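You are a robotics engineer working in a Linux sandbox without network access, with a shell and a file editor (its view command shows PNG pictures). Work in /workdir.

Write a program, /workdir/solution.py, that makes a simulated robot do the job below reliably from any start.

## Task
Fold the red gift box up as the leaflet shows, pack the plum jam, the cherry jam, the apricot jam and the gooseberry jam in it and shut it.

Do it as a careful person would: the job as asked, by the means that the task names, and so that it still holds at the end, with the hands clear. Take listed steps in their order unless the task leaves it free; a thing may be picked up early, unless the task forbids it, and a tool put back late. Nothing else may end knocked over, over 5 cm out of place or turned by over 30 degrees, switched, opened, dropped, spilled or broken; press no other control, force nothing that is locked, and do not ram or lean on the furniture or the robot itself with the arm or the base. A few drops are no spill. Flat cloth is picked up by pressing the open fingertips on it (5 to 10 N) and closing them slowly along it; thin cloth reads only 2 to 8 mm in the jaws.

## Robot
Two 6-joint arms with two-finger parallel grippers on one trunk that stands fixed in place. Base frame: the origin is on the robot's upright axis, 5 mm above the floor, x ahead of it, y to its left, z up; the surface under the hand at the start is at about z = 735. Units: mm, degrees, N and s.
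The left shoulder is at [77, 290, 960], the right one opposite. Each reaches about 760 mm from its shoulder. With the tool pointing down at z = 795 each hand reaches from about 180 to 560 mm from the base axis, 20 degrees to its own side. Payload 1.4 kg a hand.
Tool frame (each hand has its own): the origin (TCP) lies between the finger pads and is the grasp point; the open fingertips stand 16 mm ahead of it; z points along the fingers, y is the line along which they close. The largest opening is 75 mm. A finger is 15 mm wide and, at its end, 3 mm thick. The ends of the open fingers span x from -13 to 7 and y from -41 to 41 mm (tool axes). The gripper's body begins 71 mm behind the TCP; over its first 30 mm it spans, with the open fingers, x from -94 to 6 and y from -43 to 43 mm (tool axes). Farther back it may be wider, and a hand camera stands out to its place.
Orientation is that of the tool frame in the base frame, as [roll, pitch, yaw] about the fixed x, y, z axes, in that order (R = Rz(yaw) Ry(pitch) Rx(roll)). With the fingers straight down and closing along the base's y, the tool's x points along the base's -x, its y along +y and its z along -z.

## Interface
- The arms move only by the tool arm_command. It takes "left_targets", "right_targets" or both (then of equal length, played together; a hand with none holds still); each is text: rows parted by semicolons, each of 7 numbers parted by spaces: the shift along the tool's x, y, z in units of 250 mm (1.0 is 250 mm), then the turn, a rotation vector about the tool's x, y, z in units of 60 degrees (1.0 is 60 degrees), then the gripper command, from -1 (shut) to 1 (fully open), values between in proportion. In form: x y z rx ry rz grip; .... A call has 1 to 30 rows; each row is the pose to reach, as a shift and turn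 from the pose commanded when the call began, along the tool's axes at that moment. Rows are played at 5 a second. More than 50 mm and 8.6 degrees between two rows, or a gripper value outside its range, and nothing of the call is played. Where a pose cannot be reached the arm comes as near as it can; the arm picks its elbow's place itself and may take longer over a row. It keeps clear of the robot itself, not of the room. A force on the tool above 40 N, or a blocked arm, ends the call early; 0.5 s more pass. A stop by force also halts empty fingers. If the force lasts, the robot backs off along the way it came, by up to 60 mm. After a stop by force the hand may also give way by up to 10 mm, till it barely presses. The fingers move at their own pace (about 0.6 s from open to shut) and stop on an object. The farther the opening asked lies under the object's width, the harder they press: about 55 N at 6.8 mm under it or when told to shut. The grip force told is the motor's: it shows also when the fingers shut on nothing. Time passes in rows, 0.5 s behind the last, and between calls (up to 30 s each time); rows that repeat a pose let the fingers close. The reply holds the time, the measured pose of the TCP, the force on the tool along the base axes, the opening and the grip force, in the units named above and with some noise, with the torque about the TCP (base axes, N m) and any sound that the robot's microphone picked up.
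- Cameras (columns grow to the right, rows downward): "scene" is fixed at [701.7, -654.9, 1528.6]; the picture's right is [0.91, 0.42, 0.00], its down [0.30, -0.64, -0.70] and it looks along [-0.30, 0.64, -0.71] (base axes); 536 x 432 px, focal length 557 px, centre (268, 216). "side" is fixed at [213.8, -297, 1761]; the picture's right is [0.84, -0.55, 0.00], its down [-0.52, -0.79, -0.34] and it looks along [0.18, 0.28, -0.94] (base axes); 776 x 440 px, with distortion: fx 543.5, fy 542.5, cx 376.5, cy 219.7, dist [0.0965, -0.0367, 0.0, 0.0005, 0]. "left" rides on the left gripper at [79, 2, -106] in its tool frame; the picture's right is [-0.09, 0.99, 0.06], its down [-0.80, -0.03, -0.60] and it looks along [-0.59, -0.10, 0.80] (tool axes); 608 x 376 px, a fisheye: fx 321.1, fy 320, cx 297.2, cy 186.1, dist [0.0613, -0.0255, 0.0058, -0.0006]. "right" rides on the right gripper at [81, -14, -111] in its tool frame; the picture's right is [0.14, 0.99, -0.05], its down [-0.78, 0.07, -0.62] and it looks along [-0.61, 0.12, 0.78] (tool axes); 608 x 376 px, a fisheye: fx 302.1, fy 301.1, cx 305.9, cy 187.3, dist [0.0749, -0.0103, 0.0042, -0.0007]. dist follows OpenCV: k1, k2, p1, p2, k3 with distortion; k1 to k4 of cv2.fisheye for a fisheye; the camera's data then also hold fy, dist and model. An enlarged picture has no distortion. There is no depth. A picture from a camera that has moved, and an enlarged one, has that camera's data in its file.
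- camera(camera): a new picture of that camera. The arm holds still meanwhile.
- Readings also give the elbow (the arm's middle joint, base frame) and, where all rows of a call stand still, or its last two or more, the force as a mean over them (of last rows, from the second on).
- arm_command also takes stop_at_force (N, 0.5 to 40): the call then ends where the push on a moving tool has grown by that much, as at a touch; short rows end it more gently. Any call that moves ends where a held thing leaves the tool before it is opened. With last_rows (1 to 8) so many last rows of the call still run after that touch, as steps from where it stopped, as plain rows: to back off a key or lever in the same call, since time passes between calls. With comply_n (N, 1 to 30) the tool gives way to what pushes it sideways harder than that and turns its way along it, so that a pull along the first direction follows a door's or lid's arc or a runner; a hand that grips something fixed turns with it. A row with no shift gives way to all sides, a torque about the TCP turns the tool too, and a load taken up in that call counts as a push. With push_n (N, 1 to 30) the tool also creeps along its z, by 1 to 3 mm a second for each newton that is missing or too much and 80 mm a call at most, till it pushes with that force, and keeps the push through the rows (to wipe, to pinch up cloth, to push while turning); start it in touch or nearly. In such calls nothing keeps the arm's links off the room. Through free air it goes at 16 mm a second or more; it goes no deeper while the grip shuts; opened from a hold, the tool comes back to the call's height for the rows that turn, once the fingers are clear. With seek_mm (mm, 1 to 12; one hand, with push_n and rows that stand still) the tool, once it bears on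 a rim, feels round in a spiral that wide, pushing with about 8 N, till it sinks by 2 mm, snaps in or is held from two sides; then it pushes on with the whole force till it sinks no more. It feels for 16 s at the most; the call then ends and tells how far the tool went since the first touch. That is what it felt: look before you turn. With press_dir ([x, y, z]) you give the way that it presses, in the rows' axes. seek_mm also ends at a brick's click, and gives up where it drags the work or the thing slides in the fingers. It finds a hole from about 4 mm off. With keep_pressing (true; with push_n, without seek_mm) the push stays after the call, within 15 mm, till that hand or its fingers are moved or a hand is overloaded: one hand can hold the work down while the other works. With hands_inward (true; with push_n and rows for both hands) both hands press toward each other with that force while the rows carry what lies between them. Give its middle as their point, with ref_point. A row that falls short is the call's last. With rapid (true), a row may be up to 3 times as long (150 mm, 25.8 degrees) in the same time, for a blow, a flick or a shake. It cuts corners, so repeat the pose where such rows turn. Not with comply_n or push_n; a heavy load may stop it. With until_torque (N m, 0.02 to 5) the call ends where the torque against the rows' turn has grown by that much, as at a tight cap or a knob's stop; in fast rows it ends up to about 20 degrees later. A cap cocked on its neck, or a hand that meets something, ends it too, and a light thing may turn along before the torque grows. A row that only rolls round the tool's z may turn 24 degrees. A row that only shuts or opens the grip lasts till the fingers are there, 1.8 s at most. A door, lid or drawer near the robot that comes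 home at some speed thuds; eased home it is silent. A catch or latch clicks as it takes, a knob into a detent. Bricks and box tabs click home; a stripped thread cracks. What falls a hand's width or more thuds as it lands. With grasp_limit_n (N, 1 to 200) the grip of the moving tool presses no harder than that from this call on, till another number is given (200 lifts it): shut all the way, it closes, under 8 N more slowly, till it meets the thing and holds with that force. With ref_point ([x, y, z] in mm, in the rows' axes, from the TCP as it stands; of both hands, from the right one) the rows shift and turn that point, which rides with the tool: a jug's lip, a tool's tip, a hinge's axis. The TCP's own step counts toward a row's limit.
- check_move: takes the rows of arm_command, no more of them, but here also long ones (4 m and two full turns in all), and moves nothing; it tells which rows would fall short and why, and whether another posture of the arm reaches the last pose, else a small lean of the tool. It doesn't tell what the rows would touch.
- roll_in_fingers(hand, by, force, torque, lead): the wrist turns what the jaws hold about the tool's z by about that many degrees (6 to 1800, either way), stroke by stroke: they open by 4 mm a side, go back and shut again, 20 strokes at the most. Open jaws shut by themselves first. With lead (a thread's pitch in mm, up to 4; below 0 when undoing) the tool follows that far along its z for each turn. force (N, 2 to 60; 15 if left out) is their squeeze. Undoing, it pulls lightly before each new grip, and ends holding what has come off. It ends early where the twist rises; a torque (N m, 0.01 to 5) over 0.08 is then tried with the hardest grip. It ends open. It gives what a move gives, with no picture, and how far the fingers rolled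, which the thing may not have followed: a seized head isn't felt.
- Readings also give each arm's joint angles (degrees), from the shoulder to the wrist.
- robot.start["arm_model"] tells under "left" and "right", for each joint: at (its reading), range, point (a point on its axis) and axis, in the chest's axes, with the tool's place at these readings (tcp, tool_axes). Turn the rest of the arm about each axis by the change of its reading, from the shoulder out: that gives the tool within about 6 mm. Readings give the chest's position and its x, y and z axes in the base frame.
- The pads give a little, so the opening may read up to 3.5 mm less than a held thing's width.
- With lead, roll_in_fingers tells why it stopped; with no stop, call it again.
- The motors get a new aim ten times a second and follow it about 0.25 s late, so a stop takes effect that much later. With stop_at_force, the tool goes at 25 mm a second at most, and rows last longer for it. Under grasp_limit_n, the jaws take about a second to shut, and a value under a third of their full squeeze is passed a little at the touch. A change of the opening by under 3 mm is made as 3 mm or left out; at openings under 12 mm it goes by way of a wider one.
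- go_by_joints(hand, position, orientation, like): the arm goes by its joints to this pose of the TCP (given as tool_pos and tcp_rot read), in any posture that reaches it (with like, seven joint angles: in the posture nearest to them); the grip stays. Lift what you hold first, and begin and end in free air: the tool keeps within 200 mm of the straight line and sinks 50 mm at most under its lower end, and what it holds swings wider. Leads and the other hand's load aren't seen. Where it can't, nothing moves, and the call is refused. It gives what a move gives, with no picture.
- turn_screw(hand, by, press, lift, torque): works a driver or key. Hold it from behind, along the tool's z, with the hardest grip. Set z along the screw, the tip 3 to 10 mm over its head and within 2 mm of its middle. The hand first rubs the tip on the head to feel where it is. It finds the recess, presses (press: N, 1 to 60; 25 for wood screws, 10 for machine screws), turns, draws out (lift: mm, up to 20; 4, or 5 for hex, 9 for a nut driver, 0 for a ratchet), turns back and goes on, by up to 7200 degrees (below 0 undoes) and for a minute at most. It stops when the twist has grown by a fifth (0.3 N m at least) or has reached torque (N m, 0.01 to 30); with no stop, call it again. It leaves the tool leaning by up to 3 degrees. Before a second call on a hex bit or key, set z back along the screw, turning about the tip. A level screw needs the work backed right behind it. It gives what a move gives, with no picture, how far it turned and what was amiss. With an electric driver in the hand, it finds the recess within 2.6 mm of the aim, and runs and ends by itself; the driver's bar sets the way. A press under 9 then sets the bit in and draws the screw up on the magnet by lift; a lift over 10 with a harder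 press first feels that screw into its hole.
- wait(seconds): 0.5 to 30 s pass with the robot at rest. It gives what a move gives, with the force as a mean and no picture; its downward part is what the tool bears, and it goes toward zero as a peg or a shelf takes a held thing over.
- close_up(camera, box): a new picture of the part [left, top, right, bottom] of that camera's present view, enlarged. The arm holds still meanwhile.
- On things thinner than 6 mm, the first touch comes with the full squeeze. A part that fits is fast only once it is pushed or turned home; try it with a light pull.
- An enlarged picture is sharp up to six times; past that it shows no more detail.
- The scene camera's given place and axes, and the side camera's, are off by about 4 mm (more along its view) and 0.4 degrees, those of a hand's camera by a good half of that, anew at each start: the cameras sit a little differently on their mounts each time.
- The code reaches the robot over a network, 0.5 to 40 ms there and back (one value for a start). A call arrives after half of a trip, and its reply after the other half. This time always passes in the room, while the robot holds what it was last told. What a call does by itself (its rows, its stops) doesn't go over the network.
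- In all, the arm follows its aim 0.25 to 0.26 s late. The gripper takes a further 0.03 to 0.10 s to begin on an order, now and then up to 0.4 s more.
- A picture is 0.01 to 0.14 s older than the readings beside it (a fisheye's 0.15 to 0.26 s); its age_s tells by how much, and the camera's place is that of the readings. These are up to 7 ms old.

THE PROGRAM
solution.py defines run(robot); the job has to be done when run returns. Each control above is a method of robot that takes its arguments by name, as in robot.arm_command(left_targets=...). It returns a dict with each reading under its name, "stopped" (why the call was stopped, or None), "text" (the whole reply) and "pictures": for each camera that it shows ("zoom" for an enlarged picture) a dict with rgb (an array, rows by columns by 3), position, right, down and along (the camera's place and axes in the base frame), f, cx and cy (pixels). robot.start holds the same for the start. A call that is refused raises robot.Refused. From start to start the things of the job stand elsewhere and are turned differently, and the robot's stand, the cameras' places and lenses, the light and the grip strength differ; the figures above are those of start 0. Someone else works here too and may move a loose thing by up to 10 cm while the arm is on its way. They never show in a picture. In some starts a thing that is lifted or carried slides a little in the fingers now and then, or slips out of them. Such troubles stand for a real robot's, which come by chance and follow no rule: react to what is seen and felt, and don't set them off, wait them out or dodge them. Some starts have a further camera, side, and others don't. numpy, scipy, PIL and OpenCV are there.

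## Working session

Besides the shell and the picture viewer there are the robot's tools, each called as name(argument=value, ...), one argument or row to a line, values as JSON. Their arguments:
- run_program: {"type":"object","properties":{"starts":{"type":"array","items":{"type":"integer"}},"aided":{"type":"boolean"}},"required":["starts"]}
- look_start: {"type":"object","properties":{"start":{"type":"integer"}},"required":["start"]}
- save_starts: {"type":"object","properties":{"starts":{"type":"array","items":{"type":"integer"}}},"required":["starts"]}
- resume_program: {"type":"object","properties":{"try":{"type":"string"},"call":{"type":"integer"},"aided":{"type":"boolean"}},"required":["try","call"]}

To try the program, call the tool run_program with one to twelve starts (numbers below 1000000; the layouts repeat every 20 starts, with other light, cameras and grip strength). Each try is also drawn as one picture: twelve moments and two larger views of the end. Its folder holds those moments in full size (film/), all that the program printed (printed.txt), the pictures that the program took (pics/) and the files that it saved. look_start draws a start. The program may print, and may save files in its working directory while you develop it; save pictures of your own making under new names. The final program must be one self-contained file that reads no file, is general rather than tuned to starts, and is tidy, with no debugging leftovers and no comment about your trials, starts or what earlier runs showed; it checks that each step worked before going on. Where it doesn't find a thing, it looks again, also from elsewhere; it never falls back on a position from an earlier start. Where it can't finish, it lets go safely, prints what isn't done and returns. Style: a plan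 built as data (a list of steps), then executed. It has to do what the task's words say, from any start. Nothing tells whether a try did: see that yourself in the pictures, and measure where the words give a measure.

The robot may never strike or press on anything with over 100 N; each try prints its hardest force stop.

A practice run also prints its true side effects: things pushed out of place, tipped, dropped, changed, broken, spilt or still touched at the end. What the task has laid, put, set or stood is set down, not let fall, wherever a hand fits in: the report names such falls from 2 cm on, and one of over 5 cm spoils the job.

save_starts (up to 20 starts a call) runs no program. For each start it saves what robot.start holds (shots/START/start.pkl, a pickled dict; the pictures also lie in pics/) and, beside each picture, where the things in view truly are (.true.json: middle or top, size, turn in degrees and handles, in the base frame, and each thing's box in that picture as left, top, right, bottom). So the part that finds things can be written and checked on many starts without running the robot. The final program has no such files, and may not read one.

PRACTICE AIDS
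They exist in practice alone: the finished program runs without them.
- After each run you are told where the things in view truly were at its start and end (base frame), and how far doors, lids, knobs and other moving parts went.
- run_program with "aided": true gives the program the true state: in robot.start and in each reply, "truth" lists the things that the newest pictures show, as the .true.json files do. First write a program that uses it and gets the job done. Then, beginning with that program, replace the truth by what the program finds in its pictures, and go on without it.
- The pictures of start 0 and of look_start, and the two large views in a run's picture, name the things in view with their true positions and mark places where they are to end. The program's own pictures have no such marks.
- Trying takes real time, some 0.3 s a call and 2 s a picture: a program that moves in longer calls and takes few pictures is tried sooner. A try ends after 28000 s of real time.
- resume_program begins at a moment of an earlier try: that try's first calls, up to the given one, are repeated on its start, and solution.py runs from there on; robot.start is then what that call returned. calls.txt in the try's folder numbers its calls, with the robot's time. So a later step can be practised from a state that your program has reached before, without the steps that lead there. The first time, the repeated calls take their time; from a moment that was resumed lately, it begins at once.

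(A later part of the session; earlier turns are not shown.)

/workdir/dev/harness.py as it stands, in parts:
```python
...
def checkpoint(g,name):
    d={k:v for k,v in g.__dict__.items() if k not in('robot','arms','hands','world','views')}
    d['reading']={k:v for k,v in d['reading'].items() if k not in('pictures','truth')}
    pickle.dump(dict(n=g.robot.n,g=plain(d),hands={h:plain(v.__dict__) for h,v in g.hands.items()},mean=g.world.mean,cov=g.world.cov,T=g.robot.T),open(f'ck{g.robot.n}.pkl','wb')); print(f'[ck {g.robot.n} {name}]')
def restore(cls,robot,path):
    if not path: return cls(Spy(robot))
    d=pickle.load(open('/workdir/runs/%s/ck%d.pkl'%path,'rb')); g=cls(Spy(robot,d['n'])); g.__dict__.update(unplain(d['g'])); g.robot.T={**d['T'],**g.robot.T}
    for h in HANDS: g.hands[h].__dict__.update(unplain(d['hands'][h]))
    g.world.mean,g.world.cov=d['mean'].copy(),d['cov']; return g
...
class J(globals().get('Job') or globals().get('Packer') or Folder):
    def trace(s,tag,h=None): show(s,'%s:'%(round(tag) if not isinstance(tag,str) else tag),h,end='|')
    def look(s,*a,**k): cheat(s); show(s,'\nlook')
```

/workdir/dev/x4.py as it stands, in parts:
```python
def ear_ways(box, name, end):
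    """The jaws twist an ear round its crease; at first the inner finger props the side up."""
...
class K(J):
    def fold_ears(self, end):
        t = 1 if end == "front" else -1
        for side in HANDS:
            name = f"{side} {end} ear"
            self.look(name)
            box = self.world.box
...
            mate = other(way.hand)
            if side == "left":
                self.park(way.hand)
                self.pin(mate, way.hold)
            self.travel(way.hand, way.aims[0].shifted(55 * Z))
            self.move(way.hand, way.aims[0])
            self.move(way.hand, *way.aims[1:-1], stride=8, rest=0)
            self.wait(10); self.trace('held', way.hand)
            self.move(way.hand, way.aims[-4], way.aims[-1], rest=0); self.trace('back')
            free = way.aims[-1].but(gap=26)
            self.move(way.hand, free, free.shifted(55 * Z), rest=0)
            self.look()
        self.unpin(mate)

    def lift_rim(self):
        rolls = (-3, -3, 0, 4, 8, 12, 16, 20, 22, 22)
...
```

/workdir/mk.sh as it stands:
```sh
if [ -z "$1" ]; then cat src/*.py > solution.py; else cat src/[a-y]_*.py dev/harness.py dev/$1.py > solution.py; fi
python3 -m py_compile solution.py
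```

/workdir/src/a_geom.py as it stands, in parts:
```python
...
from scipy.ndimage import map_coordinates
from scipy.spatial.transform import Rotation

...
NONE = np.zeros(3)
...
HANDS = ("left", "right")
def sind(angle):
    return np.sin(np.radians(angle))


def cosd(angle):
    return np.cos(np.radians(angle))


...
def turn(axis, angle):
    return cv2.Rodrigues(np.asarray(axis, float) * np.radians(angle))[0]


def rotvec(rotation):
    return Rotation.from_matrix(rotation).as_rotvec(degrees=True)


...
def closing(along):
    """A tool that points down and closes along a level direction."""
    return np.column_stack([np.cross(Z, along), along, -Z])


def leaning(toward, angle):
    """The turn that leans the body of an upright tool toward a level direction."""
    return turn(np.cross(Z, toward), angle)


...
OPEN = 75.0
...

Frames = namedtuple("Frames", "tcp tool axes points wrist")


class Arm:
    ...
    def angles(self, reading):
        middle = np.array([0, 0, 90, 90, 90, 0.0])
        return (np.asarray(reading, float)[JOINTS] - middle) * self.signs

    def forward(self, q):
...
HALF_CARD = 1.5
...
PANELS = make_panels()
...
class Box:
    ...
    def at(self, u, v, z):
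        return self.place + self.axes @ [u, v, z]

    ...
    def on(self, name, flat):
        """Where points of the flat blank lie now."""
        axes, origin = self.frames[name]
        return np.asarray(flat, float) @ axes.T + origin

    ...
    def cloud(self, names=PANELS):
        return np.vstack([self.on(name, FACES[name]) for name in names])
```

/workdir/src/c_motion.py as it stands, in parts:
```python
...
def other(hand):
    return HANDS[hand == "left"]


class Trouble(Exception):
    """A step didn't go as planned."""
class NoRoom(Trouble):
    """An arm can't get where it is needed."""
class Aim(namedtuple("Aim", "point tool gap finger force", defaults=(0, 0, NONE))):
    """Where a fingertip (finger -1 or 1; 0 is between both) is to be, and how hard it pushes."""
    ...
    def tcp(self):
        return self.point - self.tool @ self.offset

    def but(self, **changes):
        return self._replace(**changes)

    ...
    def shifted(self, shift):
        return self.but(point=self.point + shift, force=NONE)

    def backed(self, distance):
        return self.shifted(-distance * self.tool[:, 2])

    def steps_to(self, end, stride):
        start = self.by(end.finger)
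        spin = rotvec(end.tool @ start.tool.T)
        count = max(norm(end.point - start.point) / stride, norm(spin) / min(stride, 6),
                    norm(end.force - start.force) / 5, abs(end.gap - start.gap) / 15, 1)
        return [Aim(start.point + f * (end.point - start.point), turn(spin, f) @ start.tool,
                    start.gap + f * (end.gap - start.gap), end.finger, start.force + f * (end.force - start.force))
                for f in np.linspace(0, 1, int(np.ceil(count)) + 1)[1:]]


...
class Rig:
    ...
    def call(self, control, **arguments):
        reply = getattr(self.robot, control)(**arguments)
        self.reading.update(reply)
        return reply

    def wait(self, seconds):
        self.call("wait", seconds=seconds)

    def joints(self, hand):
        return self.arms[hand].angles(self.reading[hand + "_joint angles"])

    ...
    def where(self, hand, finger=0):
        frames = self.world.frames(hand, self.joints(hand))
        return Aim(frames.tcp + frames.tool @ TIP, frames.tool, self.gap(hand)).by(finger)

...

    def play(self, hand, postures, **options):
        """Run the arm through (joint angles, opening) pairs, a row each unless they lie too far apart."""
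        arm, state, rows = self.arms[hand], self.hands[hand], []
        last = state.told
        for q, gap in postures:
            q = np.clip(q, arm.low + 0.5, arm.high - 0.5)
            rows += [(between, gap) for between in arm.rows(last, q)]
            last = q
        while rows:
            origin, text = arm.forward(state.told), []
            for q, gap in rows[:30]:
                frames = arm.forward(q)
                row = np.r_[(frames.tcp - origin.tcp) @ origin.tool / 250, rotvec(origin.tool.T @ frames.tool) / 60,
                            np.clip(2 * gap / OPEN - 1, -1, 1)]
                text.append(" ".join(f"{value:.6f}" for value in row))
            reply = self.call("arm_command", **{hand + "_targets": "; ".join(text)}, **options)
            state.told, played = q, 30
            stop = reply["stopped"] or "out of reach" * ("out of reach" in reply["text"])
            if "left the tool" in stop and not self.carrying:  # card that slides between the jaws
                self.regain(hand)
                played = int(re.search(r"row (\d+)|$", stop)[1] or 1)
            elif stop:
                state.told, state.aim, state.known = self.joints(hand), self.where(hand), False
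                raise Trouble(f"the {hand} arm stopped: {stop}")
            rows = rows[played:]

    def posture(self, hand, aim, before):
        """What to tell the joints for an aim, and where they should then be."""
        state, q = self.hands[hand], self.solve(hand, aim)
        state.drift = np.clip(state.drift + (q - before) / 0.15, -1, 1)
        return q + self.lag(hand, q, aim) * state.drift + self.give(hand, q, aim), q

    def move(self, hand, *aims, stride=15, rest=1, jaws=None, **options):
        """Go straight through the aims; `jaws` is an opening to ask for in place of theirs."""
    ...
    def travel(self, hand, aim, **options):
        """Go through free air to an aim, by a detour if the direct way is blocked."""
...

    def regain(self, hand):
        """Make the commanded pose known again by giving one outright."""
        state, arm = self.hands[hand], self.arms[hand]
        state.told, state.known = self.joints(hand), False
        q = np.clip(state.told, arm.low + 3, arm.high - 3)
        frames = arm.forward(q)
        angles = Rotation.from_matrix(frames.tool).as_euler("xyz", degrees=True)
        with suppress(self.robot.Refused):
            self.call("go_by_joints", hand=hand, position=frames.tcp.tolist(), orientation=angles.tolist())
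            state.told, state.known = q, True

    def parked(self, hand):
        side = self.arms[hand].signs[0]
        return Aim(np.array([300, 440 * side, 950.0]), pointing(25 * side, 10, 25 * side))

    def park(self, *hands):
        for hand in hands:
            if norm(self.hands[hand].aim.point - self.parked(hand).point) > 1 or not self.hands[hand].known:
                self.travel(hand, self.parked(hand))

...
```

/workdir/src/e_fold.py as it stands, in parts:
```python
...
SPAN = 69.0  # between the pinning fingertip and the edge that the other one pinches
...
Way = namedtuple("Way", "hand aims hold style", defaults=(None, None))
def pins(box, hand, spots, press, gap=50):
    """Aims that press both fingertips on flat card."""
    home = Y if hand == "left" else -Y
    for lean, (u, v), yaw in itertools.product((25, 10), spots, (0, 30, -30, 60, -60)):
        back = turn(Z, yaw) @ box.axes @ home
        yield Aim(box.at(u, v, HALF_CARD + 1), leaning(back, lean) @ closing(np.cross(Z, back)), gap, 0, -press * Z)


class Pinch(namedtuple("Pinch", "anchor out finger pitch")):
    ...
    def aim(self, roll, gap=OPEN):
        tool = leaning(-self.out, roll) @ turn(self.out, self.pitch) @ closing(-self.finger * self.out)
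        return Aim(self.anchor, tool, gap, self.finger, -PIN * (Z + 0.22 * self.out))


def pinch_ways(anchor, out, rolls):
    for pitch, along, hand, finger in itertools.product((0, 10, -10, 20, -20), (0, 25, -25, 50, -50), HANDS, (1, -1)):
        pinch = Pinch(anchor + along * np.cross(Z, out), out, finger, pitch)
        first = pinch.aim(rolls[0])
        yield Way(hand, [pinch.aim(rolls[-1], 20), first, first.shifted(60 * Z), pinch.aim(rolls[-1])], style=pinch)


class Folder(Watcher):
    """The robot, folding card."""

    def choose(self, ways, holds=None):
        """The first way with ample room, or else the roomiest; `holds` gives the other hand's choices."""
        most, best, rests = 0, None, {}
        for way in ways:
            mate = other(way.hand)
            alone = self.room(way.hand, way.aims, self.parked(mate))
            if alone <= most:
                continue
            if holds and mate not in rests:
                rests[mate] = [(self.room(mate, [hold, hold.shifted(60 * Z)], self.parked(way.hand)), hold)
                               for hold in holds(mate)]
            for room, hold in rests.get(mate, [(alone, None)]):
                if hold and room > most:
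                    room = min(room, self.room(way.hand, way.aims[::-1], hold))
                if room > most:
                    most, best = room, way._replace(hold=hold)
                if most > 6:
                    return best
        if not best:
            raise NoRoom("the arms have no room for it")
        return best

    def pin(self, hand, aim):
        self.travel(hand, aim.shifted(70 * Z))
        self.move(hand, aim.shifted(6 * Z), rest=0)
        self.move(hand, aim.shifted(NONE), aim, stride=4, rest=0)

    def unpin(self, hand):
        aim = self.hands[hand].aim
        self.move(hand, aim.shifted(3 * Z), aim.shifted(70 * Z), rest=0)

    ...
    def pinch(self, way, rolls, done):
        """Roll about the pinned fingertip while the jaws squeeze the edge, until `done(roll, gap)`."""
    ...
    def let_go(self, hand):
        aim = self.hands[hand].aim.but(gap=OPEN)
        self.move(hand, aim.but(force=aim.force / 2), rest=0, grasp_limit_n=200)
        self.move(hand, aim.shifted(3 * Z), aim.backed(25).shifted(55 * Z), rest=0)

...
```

resume_program(
  try="037_start16",
  call=185,
  aided=true,
)

```text
start 16: the program crashed; ended at 305 s after 10 calls; force stops 0; side effects: jam box lid is still touched; jam box left front ear is still touched; picture: runs/043_start16/film.png
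truly, at the start (base frame, mm): red gift box middle [386.0, -31.0, 736.0], turned 179.0 degrees; plum jam middle [597.0, -182.0, 763.0], turned 37.0 degrees; red gift box inside top [386.0, -33.0, 738.0], turned 179.0 degrees; cherry jam middle [645.0, -10.0, 763.0], turned -122.0 degrees; apricot jam middle [617.0, -100.0, 763.0], turned 0.0 degrees; gooseberry jam middle [566.0, -290.0, 763.0], turned -155.0 degrees; red gift box right front ear middle [272.0, 74.0, 736.0], turned to -0.0 degrees (shut 90.0, open 0.0); red gift box lid middle [381.0, -230.0, 736.0], turned to 0.0 degrees (shut 90.0, open 0.0); red gift box right side middle [269.0, -28.0, 736.0], turned to 0.0 degrees (shut 90.0, open 0.0); red gift box back wall middle [384.0, -133.0, 736.0], turned to -0.0 degrees (shut 90.0, open 0.0); red gift box left lid wing middle [488.0, -236.0, 736.0], turned to 0.0 degrees (shut 90.0, open 0.0); red gift box lid flap middle [379.0, -323.0, 736.0], turned to 0.0 degrees (shut 90.0, open 0.0); red gift box right lid wing middle [275.0, -231.0, 736.0], turned to 0.0 degrees (shut 90.0, open 0.0); red gift box front wall middle [389.0, 71.0, 736.0], turned to -0.0 degrees (shut 90.0, open 0.0); red gift box wall top middle [390.0, 100.0, 736.0], turned to -0.0 degrees (shut 90.0, open 0.0); red gift box left back ear middle [501.0, -136.0, 736.0], turned to 0.0 degrees (shut 90.0, open 0.0)
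truly, at the end (base frame, mm): red gift box middle [352.0, -29.0, 737.0], turned 179.0 degrees; plum jam middle [597.0, -182.0, 763.0], turned 37.0 degrees; red gift box inside top [352.0, -30.0, 738.0], turned 179.0 degrees; cherry jam middle [645.0, -10.0, 763.0], turned -122.0 degrees; apricot jam middle [617.0, -100.0, 763.0], turned 0.0 degrees; gooseberry jam middle [566.0, -290.0, 763.0], turned -155.0 degrees; red gift box left front ear middle [422.0, 27.0, 764.0], turned to 123.4 degrees (shut 90.0, open 0.0); red gift box back wall middle [350.0, -131.0, 737.0], turned to -0.6 degrees (shut 90.0, open 0.0); red gift box left side middle [446.0, -31.0, 762.0], turned to 85.6 degrees (shut 90.0, open 0.0); red gift box lid middle [348.0, -228.0, 736.0], turned to 0.4 degrees (shut 90.0, open 0.0); red gift box front wall middle [354.0, 74.0, 737.0], turned to 0.5 degrees (shut 90.0, open 0.0); red gift box right back ear middle [252.0, -128.0, 762.0], turned to -9.8 degrees (shut 90.0, open 0.0); red gift box left back ear middle [447.0, -132.0, 762.0], turned to -7.1 degrees (shut 90.0, open 0.0); red gift box wall top middle [355.0, 102.0, 737.0], turned to 0.0 degrees (shut 90.0, open 0.0); red gift box right lid wing middle [241.0, -229.0, 736.0], turned to 0.1 degrees (shut 90.0, open 0.0); red gift box left lid wing middle [454.0, -233.0, 736.0], turned to 0.1 degrees (shut 90.0, open 0.0)
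truly, parts that move: red gift box right front ear turns from 90 (shut) to 0 (open) degrees: -0 at the start, -9.6 to -0 on the way, -9.6 at the end; red gift box lid turns from 90 (shut) to 0 (open) degrees: 0 at the start, 0 to 0.7 on the way, 0.4 at the end; red gift box right side turns from 90 (shut) to 0 (open) degrees: 0 at the start, 0 to 86.6 on the way, 86.6 at the end; red gift box back wall turns from 90 (shut) to 0 (open) degrees: -0 at the start, -0.9 to -0 on the way, -0.6 at the end; red gift box left lid wing turns from 90 (shut) to 0 (open) degrees: 0 at the start, 0 to 0.1 on the way, 0.1 at the end; red gift box lid flap turns from 90 (shut) to 0 (open) degrees: 0 at the start, 0 to 0 on the way, 0 at the end; red gift box right lid wing turns from 90 (shut) to 0 (open) degrees: 0 at the start, 0 to 0.1 on the way, 0.1 at the end; red gift box front wall turns from 90 (shut) to 0 (open) degrees: -0 at the start, -0 to 0.5 on the way, 0.5 at the end

look box=352,-29,-1 LS=87 LFE=-7 LBE=-7 RS=87 RFE=-10 RBE=-10
held: back=-1 lid=1 LS=86 LFE=136 l(65,45,22 g5)|Traceback (most recent call last):
  File "<frozen runpy>", line 203, in _run_module_as_main
  File "<frozen runpy>", line 88, in _run_code
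  File "solution.py", line 1144, in run
    g.fold_ears('front'); g.fold_ears('back'); checkpoint(g,'ears'); g.lift_rim()
    ~~~~~~~~~~~^^^^^^^^^
  File "solution.py", line 1125, in fold_ears
    self.move(way.hand, way.aims[-4], way.aims[-1], rest=0); self.trace('back')
    ~~~~~~~~~^^^^^^^^^^^^^^^^^^^^^^^^^^^^^^^^^^^^^^^^^^^^^^
  File "solution.py", line 771, in move
    self.play(hand, rows + rows[-1:] * rest, **options)
    ~~~~~~~~~^^^^^^^^^^^^^^^^^^^^^^^^^^^^^^^^^^^^^^^^^^
  File "solution.py", line 745, in play
    reply = self.call("arm_command", **{hand + "_targets": "; ".join(text)}, **options)
  File "solution.py", line 670, in call
    reply = getattr(self.robot, control)(**arguments)
  File "solution.py", line 1038, in g
    s.n+=1; r=f(**kw); s.note(r)
              ~^^^^^^
           ~~~~~~~~~~~~^^
Refused: row 1 steps farther than a row can; nothing moved
```

```bash
cd /workdir && python3 - <<'EOF'
s=open('src/c_motion.py').read()
old=s[s.index("    def play(self"):s.index("    def posture(self")]
new='''    def play(self, hand, postures, **options):
        """Run the arm through (joint angles, opening) pairs, a row each unless they lie too far apart."""
        arm, state = self.arms[hand], self.hands[hand]
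        postures = [(np.clip(q, arm.low + 0.5, arm.high - 0.5), gap) for q, gap in postures]
        while postures:
            starts = [state.told] + [q for q, _ in postures]
            postures = [(step, gap) for start, (q, gap) in zip(starts, postures) for step in arm.rows(start, q)]
            origin, rows = arm.forward(state.told), []
            for q, gap in postures[:30]:
                frames = arm.forward(q)
                row = np.r_[(frames.tcp - origin.tcp) @ origin.tool / 250, rotvec(origin.tool.T @ frames.tool) / 60,
                            np.clip(2 * gap / OPEN - 1, -1, 1)]
                rows.append(" ".join(f"{value:.6f}" for value in row))
            try:
                reply = self.call("arm_command", **{hand + "_targets": "; ".join(rows)}, **options)
                stop = reply["stopped"] or "out of reach" * ("out of reach" in reply["text"])
            except self.robot.Refused as refusal:
                stop = str(refusal)
            state.told, played = q, len(rows)
            if "left the tool" in stop and not self.carrying:  # card that slides between the jaws
                self.regain(hand)
                played = int(re.search(r"row (\\d+)|$", stop)[1] or 1)
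            elif stop:
                state.told, state.aim, state.known = self.joints(hand), self.where(hand), False
                raise Trouble(f"the {hand} arm stopped: {stop}")
            postures = postures[played:]

'''
s=s.replace(old,new)
open('src/c_motion.py','w').write(s)
EOF
sh mk.sh x4
```

```text
(no output)
```

resume_program(
  try="037_start16",
  call=185,
  aided=true,
)

```text
start 16: the program ran to its end; ended at 477 s after 80 calls; force stops 0; side effects: none; picture: runs/044_start16/film.png
truly, at the start (base frame, mm): red gift box middle [386.0, -31.0, 736.0], turned 179.0 degrees; plum jam middle [597.0, -182.0, 763.0], turned 37.0 degrees; red gift box inside top [386.0, -33.0, 738.0], turned 179.0 degrees; cherry jam middle [645.0, -10.0, 763.0], turned -122.0 degrees; apricot jam middle [617.0, -100.0, 763.0], turned 0.0 degrees; gooseberry jam middle [566.0, -290.0, 763.0], turned -155.0 degrees; red gift box right front ear middle [272.0, 74.0, 736.0], turned to -0.0 degrees (shut 90.0, open 0.0); red gift box lid middle [381.0, -230.0, 736.0], turned to 0.0 degrees (shut 90.0, open 0.0); red gift box right side middle [269.0, -28.0, 736.0], turned to 0.0 degrees (shut 90.0, open 0.0); red gift box back wall middle [384.0, -133.0, 736.0], turned to -0.0 degrees (shut 90.0, open 0.0); red gift box left lid wing middle [488.0, -236.0, 736.0], turned to 0.0 degrees (shut 90.0, open 0.0); red gift box lid flap middle [379.0, -323.0, 736.0], turned to 0.0 degrees (shut 90.0, open 0.0); red gift box right lid wing middle [275.0, -231.0, 736.0], turned to 0.0 degrees (shut 90.0, open 0.0); red gift box front wall middle [389.0, 71.0, 736.0], turned to -0.0 degrees (shut 90.0, open 0.0); red gift box wall top middle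 [390.0, 100.0, 736.0], turned to -0.0 degrees (shut 90.0, open 0.0); red gift box left back ear middle [501.0, -136.0, 736.0], turned to 0.0 degrees (shut 90.0, open 0.0)
truly, at the end (base frame, mm): red gift box middle [353.0, -28.0, 736.0], turned 179.0 degrees; plum jam middle [597.0, -182.0, 763.0], turned 37.0 degrees; red gift box inside top [353.0, -30.0, 738.0], turned 179.0 degrees; cherry jam middle [645.0, -10.0, 763.0], turned -122.0 degrees; apricot jam middle [617.0, -100.0, 763.0], turned 0.0 degrees; gooseberry jam middle [566.0, -290.0, 763.0], turned -155.0 degrees; red gift box left front ear middle [421.0, 55.0, 763.0], turned to 66.4 degrees (shut 90.0, open 0.0); red gift box inner wall middle [357.0, 131.0, 737.0], turned to 0.9 degrees (shut 90.0, open 0.0); red gift box wall top middle [356.0, 103.0, 736.0], turned to 0.1 degrees (shut 90.0, open 0.0); red gift box front wall middle [355.0, 74.0, 736.0], turned to 0.1 degrees (shut 90.0, open 0.0); red gift box right front ear middle [291.0, 51.0, 763.0], turned to 80.3 degrees (shut 90.0, open 0.0); red gift box left side middle [446.0, -31.0, 762.0], turned to 87.2 degrees (shut 90.0, open 0.0); red gift box right side middle [260.0, -26.0, 762.0], turned to 87.9 degrees (shut 90.0, open 0.0); red gift box left back ear middle [416.0, -109.0, 763.0], turned to 78.3 degrees (shut 90.0, open 0.0); red gift box lid flap middle [346.0, -320.0, 736.0], turned to 0.0 degrees (shut 90.0, open 0.0); red gift box right back ear middle [287.0, -104.0, 763.0], turned to 82.3 degrees (shut 90.0, open 0.0)
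truly, parts that move: red gift box right front ear turns from 90 (shut) to 0 (open) degrees: -0 at the start, -9.6 to 141.9 on the way, 80.3 at the end; red gift box lid turns from 90 (shut) to 0 (open) degrees: 0 at the start, 0 to 4.1 on the way, 0 at the end; red gift box right side turns from 90 (shut) to 0 (open) degrees: 0 at the start, 0 to 91.9 on the way, 87.9 at the end; red gift box back wall turns from 90 (shut) to 0 (open) degrees: -0 at the start, -5.4 to 0.3 on the way, -0.1 at the end; red gift box left lid wing turns from 90 (shut) to 0 (open) degrees: 0 at the start, 0 to 0.1 on the way, 0.1 at the end; red gift box lid flap turns from 90 (shut) to 0 (open) degrees: 0 at the start, 0 to 0 on the way, 0 at the end; red gift box right lid wing turns from 90 (shut) to 0 (open) degrees: 0 at the start, 0 to 0.1 on the way, 0.1 at the end; red gift box front wall turns from 90 (shut) to 0 (open) degrees: -0 at the start, -1.2 to 1.3 on the way, 0.1 at the end

look box=352,-29,-1 LS=87 LFE=-7 LBE=-7 RS=87 RFE=-10 RBE=-10
held: back=-1 lid=1 LS=86 LFE=139 l(66,43,22 g5)|back: lid=0 LS=84 LFE=82|
look 

look 
held: front=1 RS=90 RFE=138 l(-79,58,26 g5)|back: RS=88 RFE=83|
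look RFE=80

look 
held: box=351,-29,-1 front=-1 top=1 inner=1 back=0 LS=86 LBE=132 r(68,-44,23 g6)|back: front=0 top=0 LBE=82|
look LBE=78

look 
held: box=352,-29,-1 RS=89 RBE=139 r(-82,-54,27 g5)|back: box=351,-29,-1 RS=88 RBE=83|
look RBE=82
[ck 220 ears]

look box=351,-30,-1
-3f0F6: box=353,-30,-1 LS=91 LFE=71 l(37,83,30 g60)|-3f0F5: box=353,-29,-1 LS=87 LFE=68 l(34,86,29 g45)|[ck 232 rim]

look LFE=66
-3f0F3:  l(38,82,28 g60)|-3f0F5: LFE=61 l(34,90,26 g38)|[ck 243 rim]

look LFE=66
-3f0F3:  l(37,84,28 g57)|-3f0F4:  l(33,87,27 g42)|[ck 254 rim]

look 
-3f0F5:  l(38,82,29 g66)|-3f0F3: box=353,-28,-1 LS=88 LFE=58 l(34,92,26 g39)|[ck 265 rim]
```

```bash
cd /workdir && python3 - <<'EOF'
s=open('src/a_geom.py').read()
s=s.replace("from scipy.spatial.transform","from scipy.spatial import ConvexHull\nfrom scipy.spatial.transform")
s=s.replace('''
Frames = namedtuple(''','''FINGER_PLANES = [ConvexHull(part).equations for part in (
    [[7, 0, 16], [-4, 0, 16], [7, 3, 16], [-4, 2, 16], [7, 0, -10], [7, 8, -10], [-27, 0, -10], [-27, 6, -10]],
    [[7, 0, -10], [7, 8, -10], [-27, 0, -10], [-27, 6, -10], [7, 0, -30], [7, 19, -30], [-45, 0, -30], [-45, 12, -30]],
    [[7, 0, -30], [7, 19, -30], [-45, 0, -30], [-45, 12, -30], *itertools.product((7, -97), (0, 29), (-48, -90))])]

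Frames = namedtuple(''')
open('src/a_geom.py','w').write(s)
s=open('src/c_motion.py').read()
s=s.replace('''    def steps_to(self''','''    def gap_to(self, points):
        """How far the fingers stay from some points."""
        local = (points - self.tcp) @ self.tool
        local[:, 1] = abs(local[:, 1]) - self.gap / 2
        return min((local @ planes[:, :3].T + planes[:, 3]).max(1).min(initial=99) for planes in FINGER_PLANES)

    def steps_to(self''')
open('src/c_motion.py','w').write(s)
s=open('src/e_fold.py').read()
old=s[s.index("    def choose(self"):s.index("    def pin(self")]
new='''    def choose(self, ways, holds=None, spare=np.zeros((0, 3))):
        """The first way with ample room, or else the roomiest.

        `holds` gives the other hand's choices; the fingers of both keep off the points to `spare`.
        """
        def room_alone(hand, aims):
            return min(self.room(hand, aims, self.parked(other(hand))), *(aim.gap_to(spare) + 4 for aim in aims))

        most, best, rests = 0, None, {}
        for way in ways:
            mate, alone = other(way.hand), room_alone(way.hand, way.aims)
            if alone <= most:
                continue
            if holds and mate not in rests:
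                rests[mate] = [(room_alone(mate, [hold, hold.shifted(60 * Z)]), hold) for hold in holds(mate)]
            for room, hold in rests.get(mate, [(alone, None)]):
                if hold and room > most:
                    room = min(room, alone, self.room(way.hand, way.aims[::-1], hold))
                if room > most:
                    most, best = room, way._replace(hold=hold)
                if most > 6:
                    return best
        if not best:
            raise NoRoom("the arms have no room for it")
        return best

'''
s=s.replace(old,new)
s=s.replace('''def pinch_ways(anchor, out, rolls):
    for pitch, along, hand, finger in itertools.product((0, 10, -10, 20, -20), (0, 25, -25, 50, -50), HANDS, (1, -1)):''','''def pinch_ways(anchor, out, rolls, offsets=(0, 25, -25, 50, -50)):
    for pitch, along, hand, finger in itertools.product((0, 10, -10, 20, -20), offsets, HANDS, (1, -1)):''')
x=open('dev/x4.py').read()
s=s.replace("class Folder(Watcher):",x[:x.index("class K")].rstrip()+"\n\n\nclass Folder(Watcher):")
s=s.rstrip()+'''

    def fold_ears(self, end):
        t = 1 if end == "front" else -1
        for side in HANDS:
            name = f"{side} {end} ear"
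            self.look(name)
            box = self.world.box
            way = self.choose(ear_ways(box, name, 142),
                              lambda hand: pins(box, hand, [(0, -t * v) for v in (130, 160)], 22, 70))
            mate = other(way.hand)
            if side == "left":
                self.park(way.hand)
                self.pin(mate, way.hold)
            self.travel(way.hand, way.aims[0].shifted(55 * Z))
            self.move(way.hand, way.aims[0])
            self.move(way.hand, *way.aims[1:-1], stride=8, rest=0)
            self.wait(10)
            free = way.aims[-1].but(gap=26)
            self.move(way.hand, way.aims[-4], way.aims[-1], free, free.shifted(55 * Z), rest=0)
        self.unpin(mate)

'''
open('src/e_fold.py','w').write(s)
open('dev/x5.py','w').write('''
WALLS = [name for name in PANELS if "side" in name or "ear" in name]
class K(J):
    def lift_rim(self):
        rolls = (-3, -3, 0, 4, 8, 12, 16, 20, 22, 22)
        for _ in range(4):
            self.look()
            box = self.world.box
            if box.angles["top"] + box.angles["inner"] > 45:
                return
            _, v, z = box.local(box.on("inner", [0, 183.8, -HALF_CARD]))
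            way = self.choose(pinch_ways(box.at(0, v - np.sqrt(SPAN**2 - z**2), HALF_CARD), box.axes[:, 1], rolls, (0, 12, -12, 22, -22)), spare=box.cloud(WALLS))
            self.pinch(way, rolls, lambda roll, gap: gap < 50)
            self.let_go(way.hand); checkpoint(self, 'rim')
def run(robot):
    g=restore(K,robot,('044_start16',220)); w=g.world
    g.lift_rim()
''')
EOF
sh mk.sh x5
```

```text
(no output)
```

resume_program(
  try="044_start16",
  call=220,
  aided=true,
)

```text
start 16: the program ran to its end; ended at 476 s after 45 calls; force stops 0; side effects: none; picture: runs/045_start16/film.png
truly, at the start (base frame, mm): red gift box middle [386.0, -31.0, 736.0], turned 179.0 degrees; plum jam middle [597.0, -182.0, 763.0], turned 37.0 degrees; red gift box inside top [386.0, -33.0, 738.0], turned 179.0 degrees; cherry jam middle [645.0, -10.0, 763.0], turned -122.0 degrees; apricot jam middle [617.0, -100.0, 763.0], turned 0.0 degrees; gooseberry jam middle [566.0, -290.0, 763.0], turned -155.0 degrees; red gift box right front ear middle [272.0, 74.0, 736.0], turned to -0.0 degrees (shut 90.0, open 0.0); red gift box lid middle [381.0, -230.0, 736.0], turned to 0.0 degrees (shut 90.0, open 0.0); red gift box right side middle [269.0, -28.0, 736.0], turned to 0.0 degrees (shut 90.0, open 0.0); red gift box back wall middle [384.0, -133.0, 736.0], turned to -0.0 degrees (shut 90.0, open 0.0); red gift box left lid wing middle [488.0, -236.0, 736.0], turned to 0.0 degrees (shut 90.0, open 0.0); red gift box lid flap middle [379.0, -323.0, 736.0], turned to 0.0 degrees (shut 90.0, open 0.0); red gift box right lid wing middle [275.0, -231.0, 736.0], turned to 0.0 degrees (shut 90.0, open 0.0); red gift box front wall middle [389.0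, 71.0, 736.0], turned to -0.0 degrees (shut 90.0, open 0.0); red gift box wall top middle [390.0, 100.0, 736.0], turned to -0.0 degrees (shut 90.0, open 0.0); red gift box left back ear middle [501.0, -136.0, 736.0], turned to 0.0 degrees (shut 90.0, open 0.0)
truly, at the end (base frame, mm): red gift box middle [351.0, -30.0, 736.0], turned 179.0 degrees; plum jam middle [597.0, -182.0, 763.0], turned 37.0 degrees; red gift box inside top [351.0, -31.0, 738.0], turned 179.0 degrees; cherry jam middle [645.0, -10.0, 763.0], turned -122.0 degrees; apricot jam middle [617.0, -100.0, 763.0], turned 0.0 degrees; gooseberry jam middle [566.0, -290.0, 763.0], turned -155.0 degrees; red gift box inner wall middle [355.0, 130.0, 737.0], turned to 0.9 degrees (shut 90.0, open 0.0); red gift box wall top middle [354.0, 102.0, 736.0], turned to 0.1 degrees (shut 90.0, open 0.0); red gift box left front ear middle [417.0, 47.0, 764.0], turned to 81.7 degrees (shut 90.0, open 0.0); red gift box front wall middle [353.0, 73.0, 736.0], turned to -0.2 degrees (shut 90.0, open 0.0); red gift box right front ear middle [289.0, 50.0, 763.0], turned to 80.4 degrees (shut 90.0, open 0.0); red gift box left side middle [445.0, -31.0, 762.0], turned to 85.8 degrees (shut 90.0, open 0.0); red gift box right side middle [259.0, -28.0, 762.0], turned to 87.9 degrees (shut 90.0, open 0.0); red gift box lid flap middle [345.0, -321.0, 736.0], turned to 0.0 degrees (shut 90.0, open 0.0); red gift box left back ear middle [415.0, -110.0, 764.0], turned to 78.3 degrees (shut 90.0, open 0.0); red gift box right back ear middle [286.0, -105.0, 763.0], turned to 82.3 degrees (shut 90.0, open 0.0)
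truly, parts that move: red gift box right front ear turns from 90 (shut) to 0 (open) degrees: -0 at the start, -9.6 to 141.9 on the way, 80.4 at the end; red gift box lid turns from 90 (shut) to 0 (open) degrees: 0 at the start, 0 to 4.1 on the way, 0 at the end; red gift box right side turns from 90 (shut) to 0 (open) degrees: 0 at the start, 0 to 91.9 on the way, 87.9 at the end; red gift box back wall turns from 90 (shut) to 0 (open) degrees: -0 at the start, -5.4 to 0.3 on the way, 0 at the end; red gift box left lid wing turns from 90 (shut) to 0 (open) degrees: 0 at the start, 0 to 0.1 on the way, 0.1 at the end; red gift box lid flap turns from 90 (shut) to 0 (open) degrees: 0 at the start, 0 to 0 on the way, 0 at the end; red gift box right lid wing turns from 90 (shut) to 0 (open) degrees: 0 at the start, 0 to 0.1 on the way, 0.1 at the end; red gift box front wall turns from 90 (shut) to 0 (open) degrees: -0 at the start, -1.2 to 1.3 on the way, -0.2 at the end

look box=351,-30,-1 inner=1 LS=86 LFE=82 LBE=78 RS=88 RFE=80 RBE=82
-3f0F2:  l(19,86,31 g60)|-3f0F2:  l(15,91,29 g45)|[ck 232 rim]

look 
-3f0F4:  l(20,87,31 g54)|-3f0F5:  l(15,88,29 g42)|[ck 243 rim]

look 
-3f0F3:  l(20,84,31 g60)|-3f0F4:  l(18,86,30 g48)|[ck 254 rim]

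look 
-3f0F4:  l(20,85,32 g58)|-3f0F5:  l(15,92,28 g37)|[ck 265 rim]
```

```bash
cd /workdir && sed -n 186,222p runs/044_start16/calls.txt | cut -c1-150
```

```text
186 278.2 s arm_command
187 279.8 s arm_command
188 281.7 s arm_command
189 285.4 s arm_command
190 286.9 s arm_command
191 291.7 s arm_command
192 302.2 s wait
193 305.0 s arm_command
194 307.1 s arm_command
195 309.4 s arm_command
196 310.9 s arm_command
197 315.9 s arm_command
198 326.4 s wait
199 329.3 s arm_command
200 331.7 s arm_command
201 334.2 s arm_command
202 337.4 s arm_command
203 340.6 s arm_command
204 342.2 s arm_command
205 344.2 s arm_command
206 347.6 s arm_command
207 349.1 s arm_command
208 353.9 s arm_command
209 364.4 s wait
210 366.3 s arm_command
211 367.0 s go_by_joints
212 369.0 s arm_command
213 371.3 s arm_command
214 373.6 s arm_command
215 375.2 s arm_command
216 380.0 s arm_command
217 390.6 s wait
218 393.3 s arm_command
219 395.3 s arm_command
220 397.8 s arm_command
221 400.8 s arm_command
222 404.0 s arm_command
```

```bash
cd /workdir && python3 - <<'EOF'
s=open('src/c_motion.py').read()
old=s[s.index('''            except self.robot.Refused as refusal:'''):s.index("            postures = postures[played:]")]
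new='''            except self.robot.Refused as refusal:
                state.aim = self.where(hand)
                raise Trouble(f"a move was refused: {refusal}") from refusal
            state.told, played = q, len(rows)
            if "left the tool" in stop and not self.carrying:  # only card that slid between the jaws
                self.regain(hand)
                self.regain(other(hand), self.hands[other(hand)].told)
                played = int(re.search(r"row (\\d+)|$", stop)[1] or 1)
            elif stop:
                for name, each in self.hands.items():
                    each.told, each.aim, each.known = self.joints(name), self.where(name), False
                raise Trouble(f"the {hand} arm stopped: {stop}")
'''
s=s.replace(old,new)
old=s[s.index("    def regain(self"):s.index("    def parked(self")]
new='''    def regain(self, hand, then=None):
        """A stop leaves the commanded pose unknown; give one outright, and go on to a posture."""
        state, arm = self.hands[hand], self.arms[hand]
        state.told, state.known = self.joints(hand), False
        q = np.clip(state.told, arm.low + 3, arm.high - 3)
        frames = arm.forward(q)
        angles = Rotation.from_matrix(frames.tool).as_euler("xyz", degrees=True)
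        with suppress(self.robot.Refused):
            self.call("go_by_joints", hand=hand, position=frames.tcp.tolist(), orientation=angles.tolist())
            state.told, state.known = q, True
        if then is not None:
            self.play(hand, [(step, state.aim.gap) for step in np.linspace(state.told, then, 5)[1:]])

'''
s=s.replace(old,new)
open('src/c_motion.py','w').write(s)
s=open('dev/x5.py').read()
s=s.replace("    g.lift_rim()","    g.regain('left'); g.hands['left'].aim=g.where('left'); g.lift_rim()")
open('dev/x5.py','w').write(s)
EOF
sh mk.sh x5
```

```text
(no output)
```

resume_program(
  try="044_start16",
  call=220,
  aided=true,
)

```text
start 16: the program ran to its end; ended at 474 s after 63 calls; force stops 0; side effects: none; picture: runs/046_start16/film.png
truly, at the start (base frame, mm): red gift box middle [386.0, -31.0, 736.0], turned 179.0 degrees; plum jam middle [597.0, -182.0, 763.0], turned 37.0 degrees; red gift box inside top [386.0, -33.0, 738.0], turned 179.0 degrees; cherry jam middle [645.0, -10.0, 763.0], turned -122.0 degrees; apricot jam middle [617.0, -100.0, 763.0], turned 0.0 degrees; gooseberry jam middle [566.0, -290.0, 763.0], turned -155.0 degrees; red gift box right front ear middle [272.0, 74.0, 736.0], turned to -0.0 degrees (shut 90.0, open 0.0); red gift box lid middle [381.0, -230.0, 736.0], turned to 0.0 degrees (shut 90.0, open 0.0); red gift box right side middle [269.0, -28.0, 736.0], turned to 0.0 degrees (shut 90.0, open 0.0); red gift box back wall middle [384.0, -133.0, 736.0], turned to -0.0 degrees (shut 90.0, open 0.0); red gift box left lid wing middle [488.0, -236.0, 736.0], turned to 0.0 degrees (shut 90.0, open 0.0); red gift box lid flap middle [379.0, -323.0, 736.0], turned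 to 0.0 degrees (shut 90.0, open 0.0); red gift box right lid wing middle [275.0, -231.0, 736.0], turned to 0.0 degrees (shut 90.0, open 0.0); red gift box front wall middle [389.0, 71.0, 736.0], turned to -0.0 degrees (shut 90.0, open 0.0); red gift box wall top middle [390.0, 100.0, 736.0], turned to -0.0 degrees (shut 90.0, open 0.0); red gift box left back ear middle [501.0, -136.0, 736.0], turned to 0.0 degrees (shut 90.0, open 0.0)
truly, at the end (base frame, mm): red gift box middle [352.0, -23.0, 736.0], turned 179.0 degrees; plum jam middle [597.0, -182.0, 763.0], turned 37.0 degrees; red gift box inside top [352.0, -25.0, 738.0], turned 179.0 degrees; cherry jam middle [645.0, -10.0, 763.0], turned -122.0 degrees; apricot jam middle [617.0, -100.0, 763.0], turned 0.0 degrees; gooseberry jam middle [566.0, -290.0, 763.0], turned -155.0 degrees; red gift box inner wall middle [355.0, 136.0, 742.0], turned to 11.4 degrees (shut 90.0, open 0.0); red gift box right front ear middle [290.0, 57.0, 763.0], turned to 80.2 degrees (shut 90.0, open 0.0); red gift box wall top middle [355.0, 108.0, 736.0], turned to 0.4 degrees (shut 90.0, open 0.0); red gift box front wall middle [354.0, 79.0, 736.0], turned to -0.0 degrees (shut 90.0, open 0.0); red gift box left front ear middle [418.0, 53.0, 764.0], turned to 81.7 degrees (shut 90.0, open 0.0); red gift box right side middle [259.0, -21.0, 762.0], turned to 87.9 degrees (shut 90.0, open 0.0); red gift box left side middle [445.0, -25.0, 762.0], turned to 85.8 degrees (shut 90.0, open 0.0); red gift box right back ear middle [286.0, -99.0, 763.0], turned to 82.2 degrees (shut 90.0, open 0.0); red gift box left back ear middle [415.0, -103.0, 764.0], turned to 78.2 degrees (shut 90.0, open 0.0); red gift box back wall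 middle [349.0, -125.0, 736.0], turned to -0.0 degrees (shut 90.0, open 0.0)
truly, parts that move: red gift box right front ear turns from 90 (shut) to 0 (open) degrees: -0 at the start, -0 to 80.4 on the way, 80.2 at the end; red gift box lid turns from 90 (shut) to 0 (open) degrees: 0 at the start, 0 to 0 on the way, 0 at the end; red gift box right side turns from 90 (shut) to 0 (open) degrees: 0 at the start, 0 to 87.9 on the way, 87.9 at the end; red gift box back wall turns from 90 (shut) to 0 (open) degrees: -0 at the start, -0 to -0 on the way, -0 at the end; red gift box left lid wing turns from 90 (shut) to 0 (open) degrees: 0 at the start, 0 to 0 on the way, 0 at the end; red gift box lid flap turns from 90 (shut) to 0 (open) degrees: 0 at the start, 0 to 0 on the way, 0 at the end; red gift box right lid wing turns from 90 (shut) to 0 (open) degrees: 0 at the start, 0 to 0.1 on the way, 0.1 at the end; red gift box front wall turns from 90 (shut) to 0 (open) degrees: -0 at the start, -0.2 to -0 on the way, -0 at the end

look box=351,-30,-1 inner=1 LS=86 LFE=82 LBE=78 RS=88 RFE=80 RBE=82
-3f16F30: box=351,-29,-1 l(-22,119,0 g67)|-3f16F29:  l(-22,119,-1 g67)|0f15F28: top=2 inner=2 l(-22,119,0 g67)|4f14F27: top=4 inner=4 l(-21,118,0 g67)|8f12F29: top=7 inner=7 l(-22,118,0 g66)|12f10F28: top=10 inner=9 l(-22,117,0 g66)|16f16F29: top=12 inner=13 l(-22,116,0 g65)|20f13F28: top=14 inner=15 l(-22,115,0 g65)|22f10F29: inner=19 l(-22,116,0 g64)|22f10F30:  l(-22,115,0 g64)|[ck 238 rim]

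look top=0 inner=3
-3f8F27: box=351,-27,-1 l(-22,118,0 g68)|-3f17F27:  l(-22,118,0 g68)|0f16F28: top=1 inner=6 l(-22,118,0 g67)|4f14F28: top=4 inner=9 l(-22,117,0 g67)|8f12F29: top=6 inner=12 l(-22,116,0 g67)|12f9F28: top=9 inner=14 l(-23,115,0 g66)|16f17F29: top=10 inner=16 l(-22,115,0 g66)|20f14F28: top=12 inner=19 l(-22,114,0 g66)|22f11F29: top=13 inner=21 l(-22,114,0 g65)|22f11F29: inner=22 l(-22,114,0 g65)|[ck 253 rim]

look top=0 inner=5
-3f10F27: box=352,-25,-1 l(-24,118,0 g68)|-3f18F28:  l(-24,118,0 g68)|0f15F28: top=2 inner=8 l(-24,117,0 g67)|4f13F28: top=4 inner=12 l(-24,117,0 g67)|8f12F29: top=6 inner=14 l(-24,116,0 g67)|12f17F28: top=9 inner=17 l(-24,115,1 g66)|16f13F29: top=11 inner=21 l(-24,114,0 g66)|20f8F28: top=13 inner=24 l(-24,114,0 g65)|22f10F27: top=12 inner=27 l(-24,115,0 g63)|22f10F30: inner=28 l(-24,115,0 g63)|[ck 268 rim]

look top=0 inner=8
-3f12F30: box=352,-23,-1 l(-23,116,0 g69)|-3f12F28:  l(-23,116,-1 g69)|0f11F29: top=1 inner=10 l(-22,116,0 g69)|4f18F30: top=3 inner=14 l(-22,115,0 g68)|8f14F28: top=4 inner=18 l(-22,115,0 g68)|12f10F29: top=7 inner=21 l(-22,114,0 g67)|16f16F28: top=10 inner=24 l(-22,113,0 g66)|20f11F28: top=11 inner=28 l(-22,113,0 g66)|22f12F28: inner=31 l(-22,114,0 g64)|22f12F29:  l(-22,113,0 g64)|[ck 283 rim]
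```

```bash
cd /workdir && cat > dev/x5.py <<'EOF'
WALLS = [name for name in PANELS if "side" in name or "ear" in name]

def front_ways(box, keys, hands=("left",)):
    """Ways through keys (finger, out from the front crease, height, lean outward, opening, push outward, push up)."""
    out = box.axes[:, 1]
    for pitch, hand, outer in itertools.product((0, 10, -10), hands, (1, -1)):
        tool = turn(out, pitch) @ closing(outer * out)
        yield Way(hand, [Aim(box.at(0, 76.5 + v, z), leaning(out, lean) @ tool, gap, finger * outer, box.axes @ [0, *push])
                         for finger, v, z, lean, gap, *push in keys])

class K(J):
    def floor_pins(self, hand):
        return pins(self.world.box, hand, [(0, -20), (0, -40)], 25, 50)
    def raise_front(self):
        self.look()
        box = self.world.box
        keys = [(1, 122, 5, 55, 45, 0, 0), (1, 122, 0.5, 55, 45, 0, -4), (1, 85, 0.5, 55, 45, -2, -2)]
        keys += [(1, 85 * cosd(a), 85 * sind(a), 55 - a / 5, 45, -2.5 * sind(a), 2.5 * cosd(a)) for a in range(10, 101, 15)]
        keys += [(1, -5 - 33 * sind(a), 53 + 33 * cosd(a), 35, 45, -6 * cosd(a), -6 * sind(a)) for a in range(30, 91, 20)]
        way = self.choose(front_ways(box, keys), self.floor_pins)
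        print(box.local(way.hold.point), way.hold.tool[:,0], way.aims[0].tool[:,0])
        self.park(way.hand)
        self.pin(other(way.hand), way.hold)
        self.travel(way.hand, way.aims[0].shifted(50 * Z))
        for a in way.aims:
            self.move(way.hand, a, stride=6, rest=0); self.trace('', way.hand)
        self.wait(5); self.trace('held')
        self.move(way.hand, *[a.but(force=NONE) for a in way.aims[-2:5:-2]], rest=0); self.trace('', way.hand)
        self.move(way.hand, self.hands[way.hand].aim.backed(50)); self.look()
def run(robot):
    g=restore(K,robot,('046_start16',283)); w=g.world
    g.raise_front(); checkpoint(g,'front')
EOF
sh mk.sh x5
```

```text
(no output)
```

resume_program(
  try="046_start16",
  call=283,
  aided=true,
)

```text
start 16: the program ran to its end; ended at 513 s after 22 calls; force stops 0; side effects: jam box is still touched; jam box left back ear is still touched; picture: runs/047_start16/film.png
truly, at the start (base frame, mm): red gift box middle [386.0, -31.0, 736.0], turned 179.0 degrees; plum jam middle [597.0, -182.0, 763.0], turned 37.0 degrees; red gift box inside top [386.0, -33.0, 738.0], turned 179.0 degrees; cherry jam middle [645.0, -10.0, 763.0], turned -122.0 degrees; apricot jam middle [617.0, -100.0, 763.0], turned 0.0 degrees; gooseberry jam middle [566.0, -290.0, 763.0], turned -155.0 degrees; red gift box right front ear middle [272.0, 74.0, 736.0], turned to -0.0 degrees (shut 90.0, open 0.0); red gift box lid middle [381.0, -230.0, 736.0], turned to 0.0 degrees (shut 90.0, open 0.0); red gift box right side middle [269.0, -28.0, 736.0], turned to 0.0 degrees (shut 90.0, open 0.0); red gift box back wall middle [384.0, -133.0, 736.0], turned to -0.0 degrees (shut 90.0, open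 0.0); red gift box left lid wing middle [488.0, -236.0, 736.0], turned to 0.0 degrees (shut 90.0, open 0.0); red gift box lid flap middle [379.0, -323.0, 736.0], turned to 0.0 degrees (shut 90.0, open 0.0); red gift box right lid wing middle [275.0, -231.0, 736.0], turned to 0.0 degrees (shut 90.0, open 0.0); red gift box front wall middle [389.0, 71.0, 736.0], turned to -0.0 degrees (shut 90.0, open 0.0); red gift box wall top middle [390.0, 100.0, 736.0], turned to -0.0 degrees (shut 90.0, open 0.0); red gift box left back ear middle [501.0, -136.0, 736.0], turned to 0.0 degrees (shut 90.0, open 0.0)
truly, at the end (base frame, mm): red gift box middle [359.0, -33.0, 762.0], turned -178.0 degrees; plum jam middle [597.0, -182.0, 763.0], turned 37.0 degrees; red gift box inside top [359.0, -35.0, 763.0], turned -178.0 degrees; cherry jam middle [645.0, -10.0, 763.0], turned -122.0 degrees; apricot jam middle [617.0, -100.0, 763.0], turned 0.0 degrees; gooseberry jam middle [566.0, -290.0, 763.0], turned -155.0 degrees; red gift box inner wall middle [356.0, 93.0, 850.0], turned to 9.7 degrees (shut 90.0, open 0.0); red gift box back wall middle [362.0, -131.0, 736.0], turned to 19.5 degrees (shut 90.0, open 0.0); red gift box wall top middle [356.0, 77.0, 827.0], turned to -1.0 degrees (shut 90.0, open 0.0); red gift box right back ear middle [295.0, -117.0, 763.0], turned to 81.9 degrees (shut 90.0, open 0.0); red gift box left back ear middle [424.0, -112.0, 760.0], turned to 83.2 degrees (shut 90.0, open 0.0); red gift box front wall middle [357.0, 57.0, 806.0], turned to 27.9 degrees (shut 90.0, open 0.0); red gift box right side middle [265.0, -44.0, 786.0], turned to 83.5 degrees (shut 90.0, open 0.0); red gift box left side middle [451.0, -39.0, 786.0], turned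 to 90.3 degrees (shut 90.0, open 0.0); red gift box right front ear middle [292.0, 30.0, 814.0], turned to 80.9 degrees (shut 90.0, open 0.0); red gift box left front ear middle [420.0, 32.0, 811.0], turned to 85.3 degrees (shut 90.0, open 0.0)
truly, parts that move: red gift box right front ear turns from 90 (shut) to 0 (open) degrees: -0 at the start, -0 to 85.4 on the way, 80.9 at the end; red gift box lid turns from 90 (shut) to 0 (open) degrees: 0 at the start, 0 to 0 on the way, -0 at the end; red gift box right side turns from 90 (shut) to 0 (open) degrees: 0 at the start, 0 to 87.9 on the way, 83.5 at the end; red gift box back wall turns from 90 (shut) to 0 (open) degrees: -0 at the start, -0 to 23.7 on the way, 19.5 at the end; red gift box left lid wing turns from 90 (shut) to 0 (open) degrees: 0 at the start, 0 to 0.1 on the way, 0.1 at the end; red gift box lid flap turns from 90 (shut) to 0 (open) degrees: 0 at the start, 0 to 0 on the way, 0 at the end; red gift box right lid wing turns from 90 (shut) to 0 (open) degrees: 0 at the start, 0 to 0.1 on the way, 0.1 at the end; red gift box front wall turns from 90 (shut) to 0 (open) degrees: -0 at the start, -0.2 to 66.2 on the way, 27.9 at the end

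look box=352,-23,-1 inner=11 LS=86 LFE=82 LBE=78 RS=88 RFE=80 RBE=82
[ -0.  -40.    2.5] [-0.4  0.8  0.4] [-1.  0. -0.]
: box=357,-22,-1 LS=92 LBE=85 l(-7,200,4 g45)|:  l(-5,200,0 g44)|: box=358,-22,-1 top=2 inner=14 l(-1,168,1 g45)|: box=358,-22,-1 tilt3 front=2 top=4 inner=17 back=3 l(-5,161,15 g45)|: box=358,-23,-1 tilt8 front=4 top=5 inner=18 back=8 l(-5,152,31 g45)|: box=358,-25,-1 tilt15 top=3 inner=16 back=15 LS=91 l(-6,140,42 g45)|: box=358,-28,-1 tilt22 front=1 top=1 inner=13 back=23 LBE=86 l(-7,124,46 g45)|: box=358,-28,-1 tilt23 front=9 top=2 l(-7,114,50 g45)|: box=358,-29,-1 tilt24 front=14 back=24 LBE=85 l(-8,105,48 g45)|: front=24 inner=12 LS=90 LFE=83 LBE=84 l(-9,95,49 g45)|: box=358,-28,0 tilt21 front=39 top=-5 inner=6 back=21 LFE=86 LBE=83 RS=86 RFE=81 l(-7,87,53 g45)|: box=358,-25,0 tilt12 front=54 top=-6 inner=4 back=12 LS=91 LFE=88 RS=84 RFE=83 l(-8,88,42 g45)|: box=358,-24,0 tilt5 front=62 back=5 LS=92 LFE=89 LBE=82 RFE=85 l(-8,88,35 g45)|: box=358,-27,1 front=66 top=-4 inner=6 back=1 l(-9,90,27 g45)|held: box=359,-28,1|: box=359,-33,2 tilt19 front=30 top=-1 inner=10 back=19 LS=90 LFE=86 LBE=83 RFE=81 l(2,139,43 g45)|
look front=28 back=20 LFE=85
[ck 305 front]
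```

```bash
cd /workdir && python3 -c "
import cv2
im=cv2.imread('runs/047_start16/film.png'); cv2.imwrite('m.png',im[600:])"
```

```text
(no output)
```

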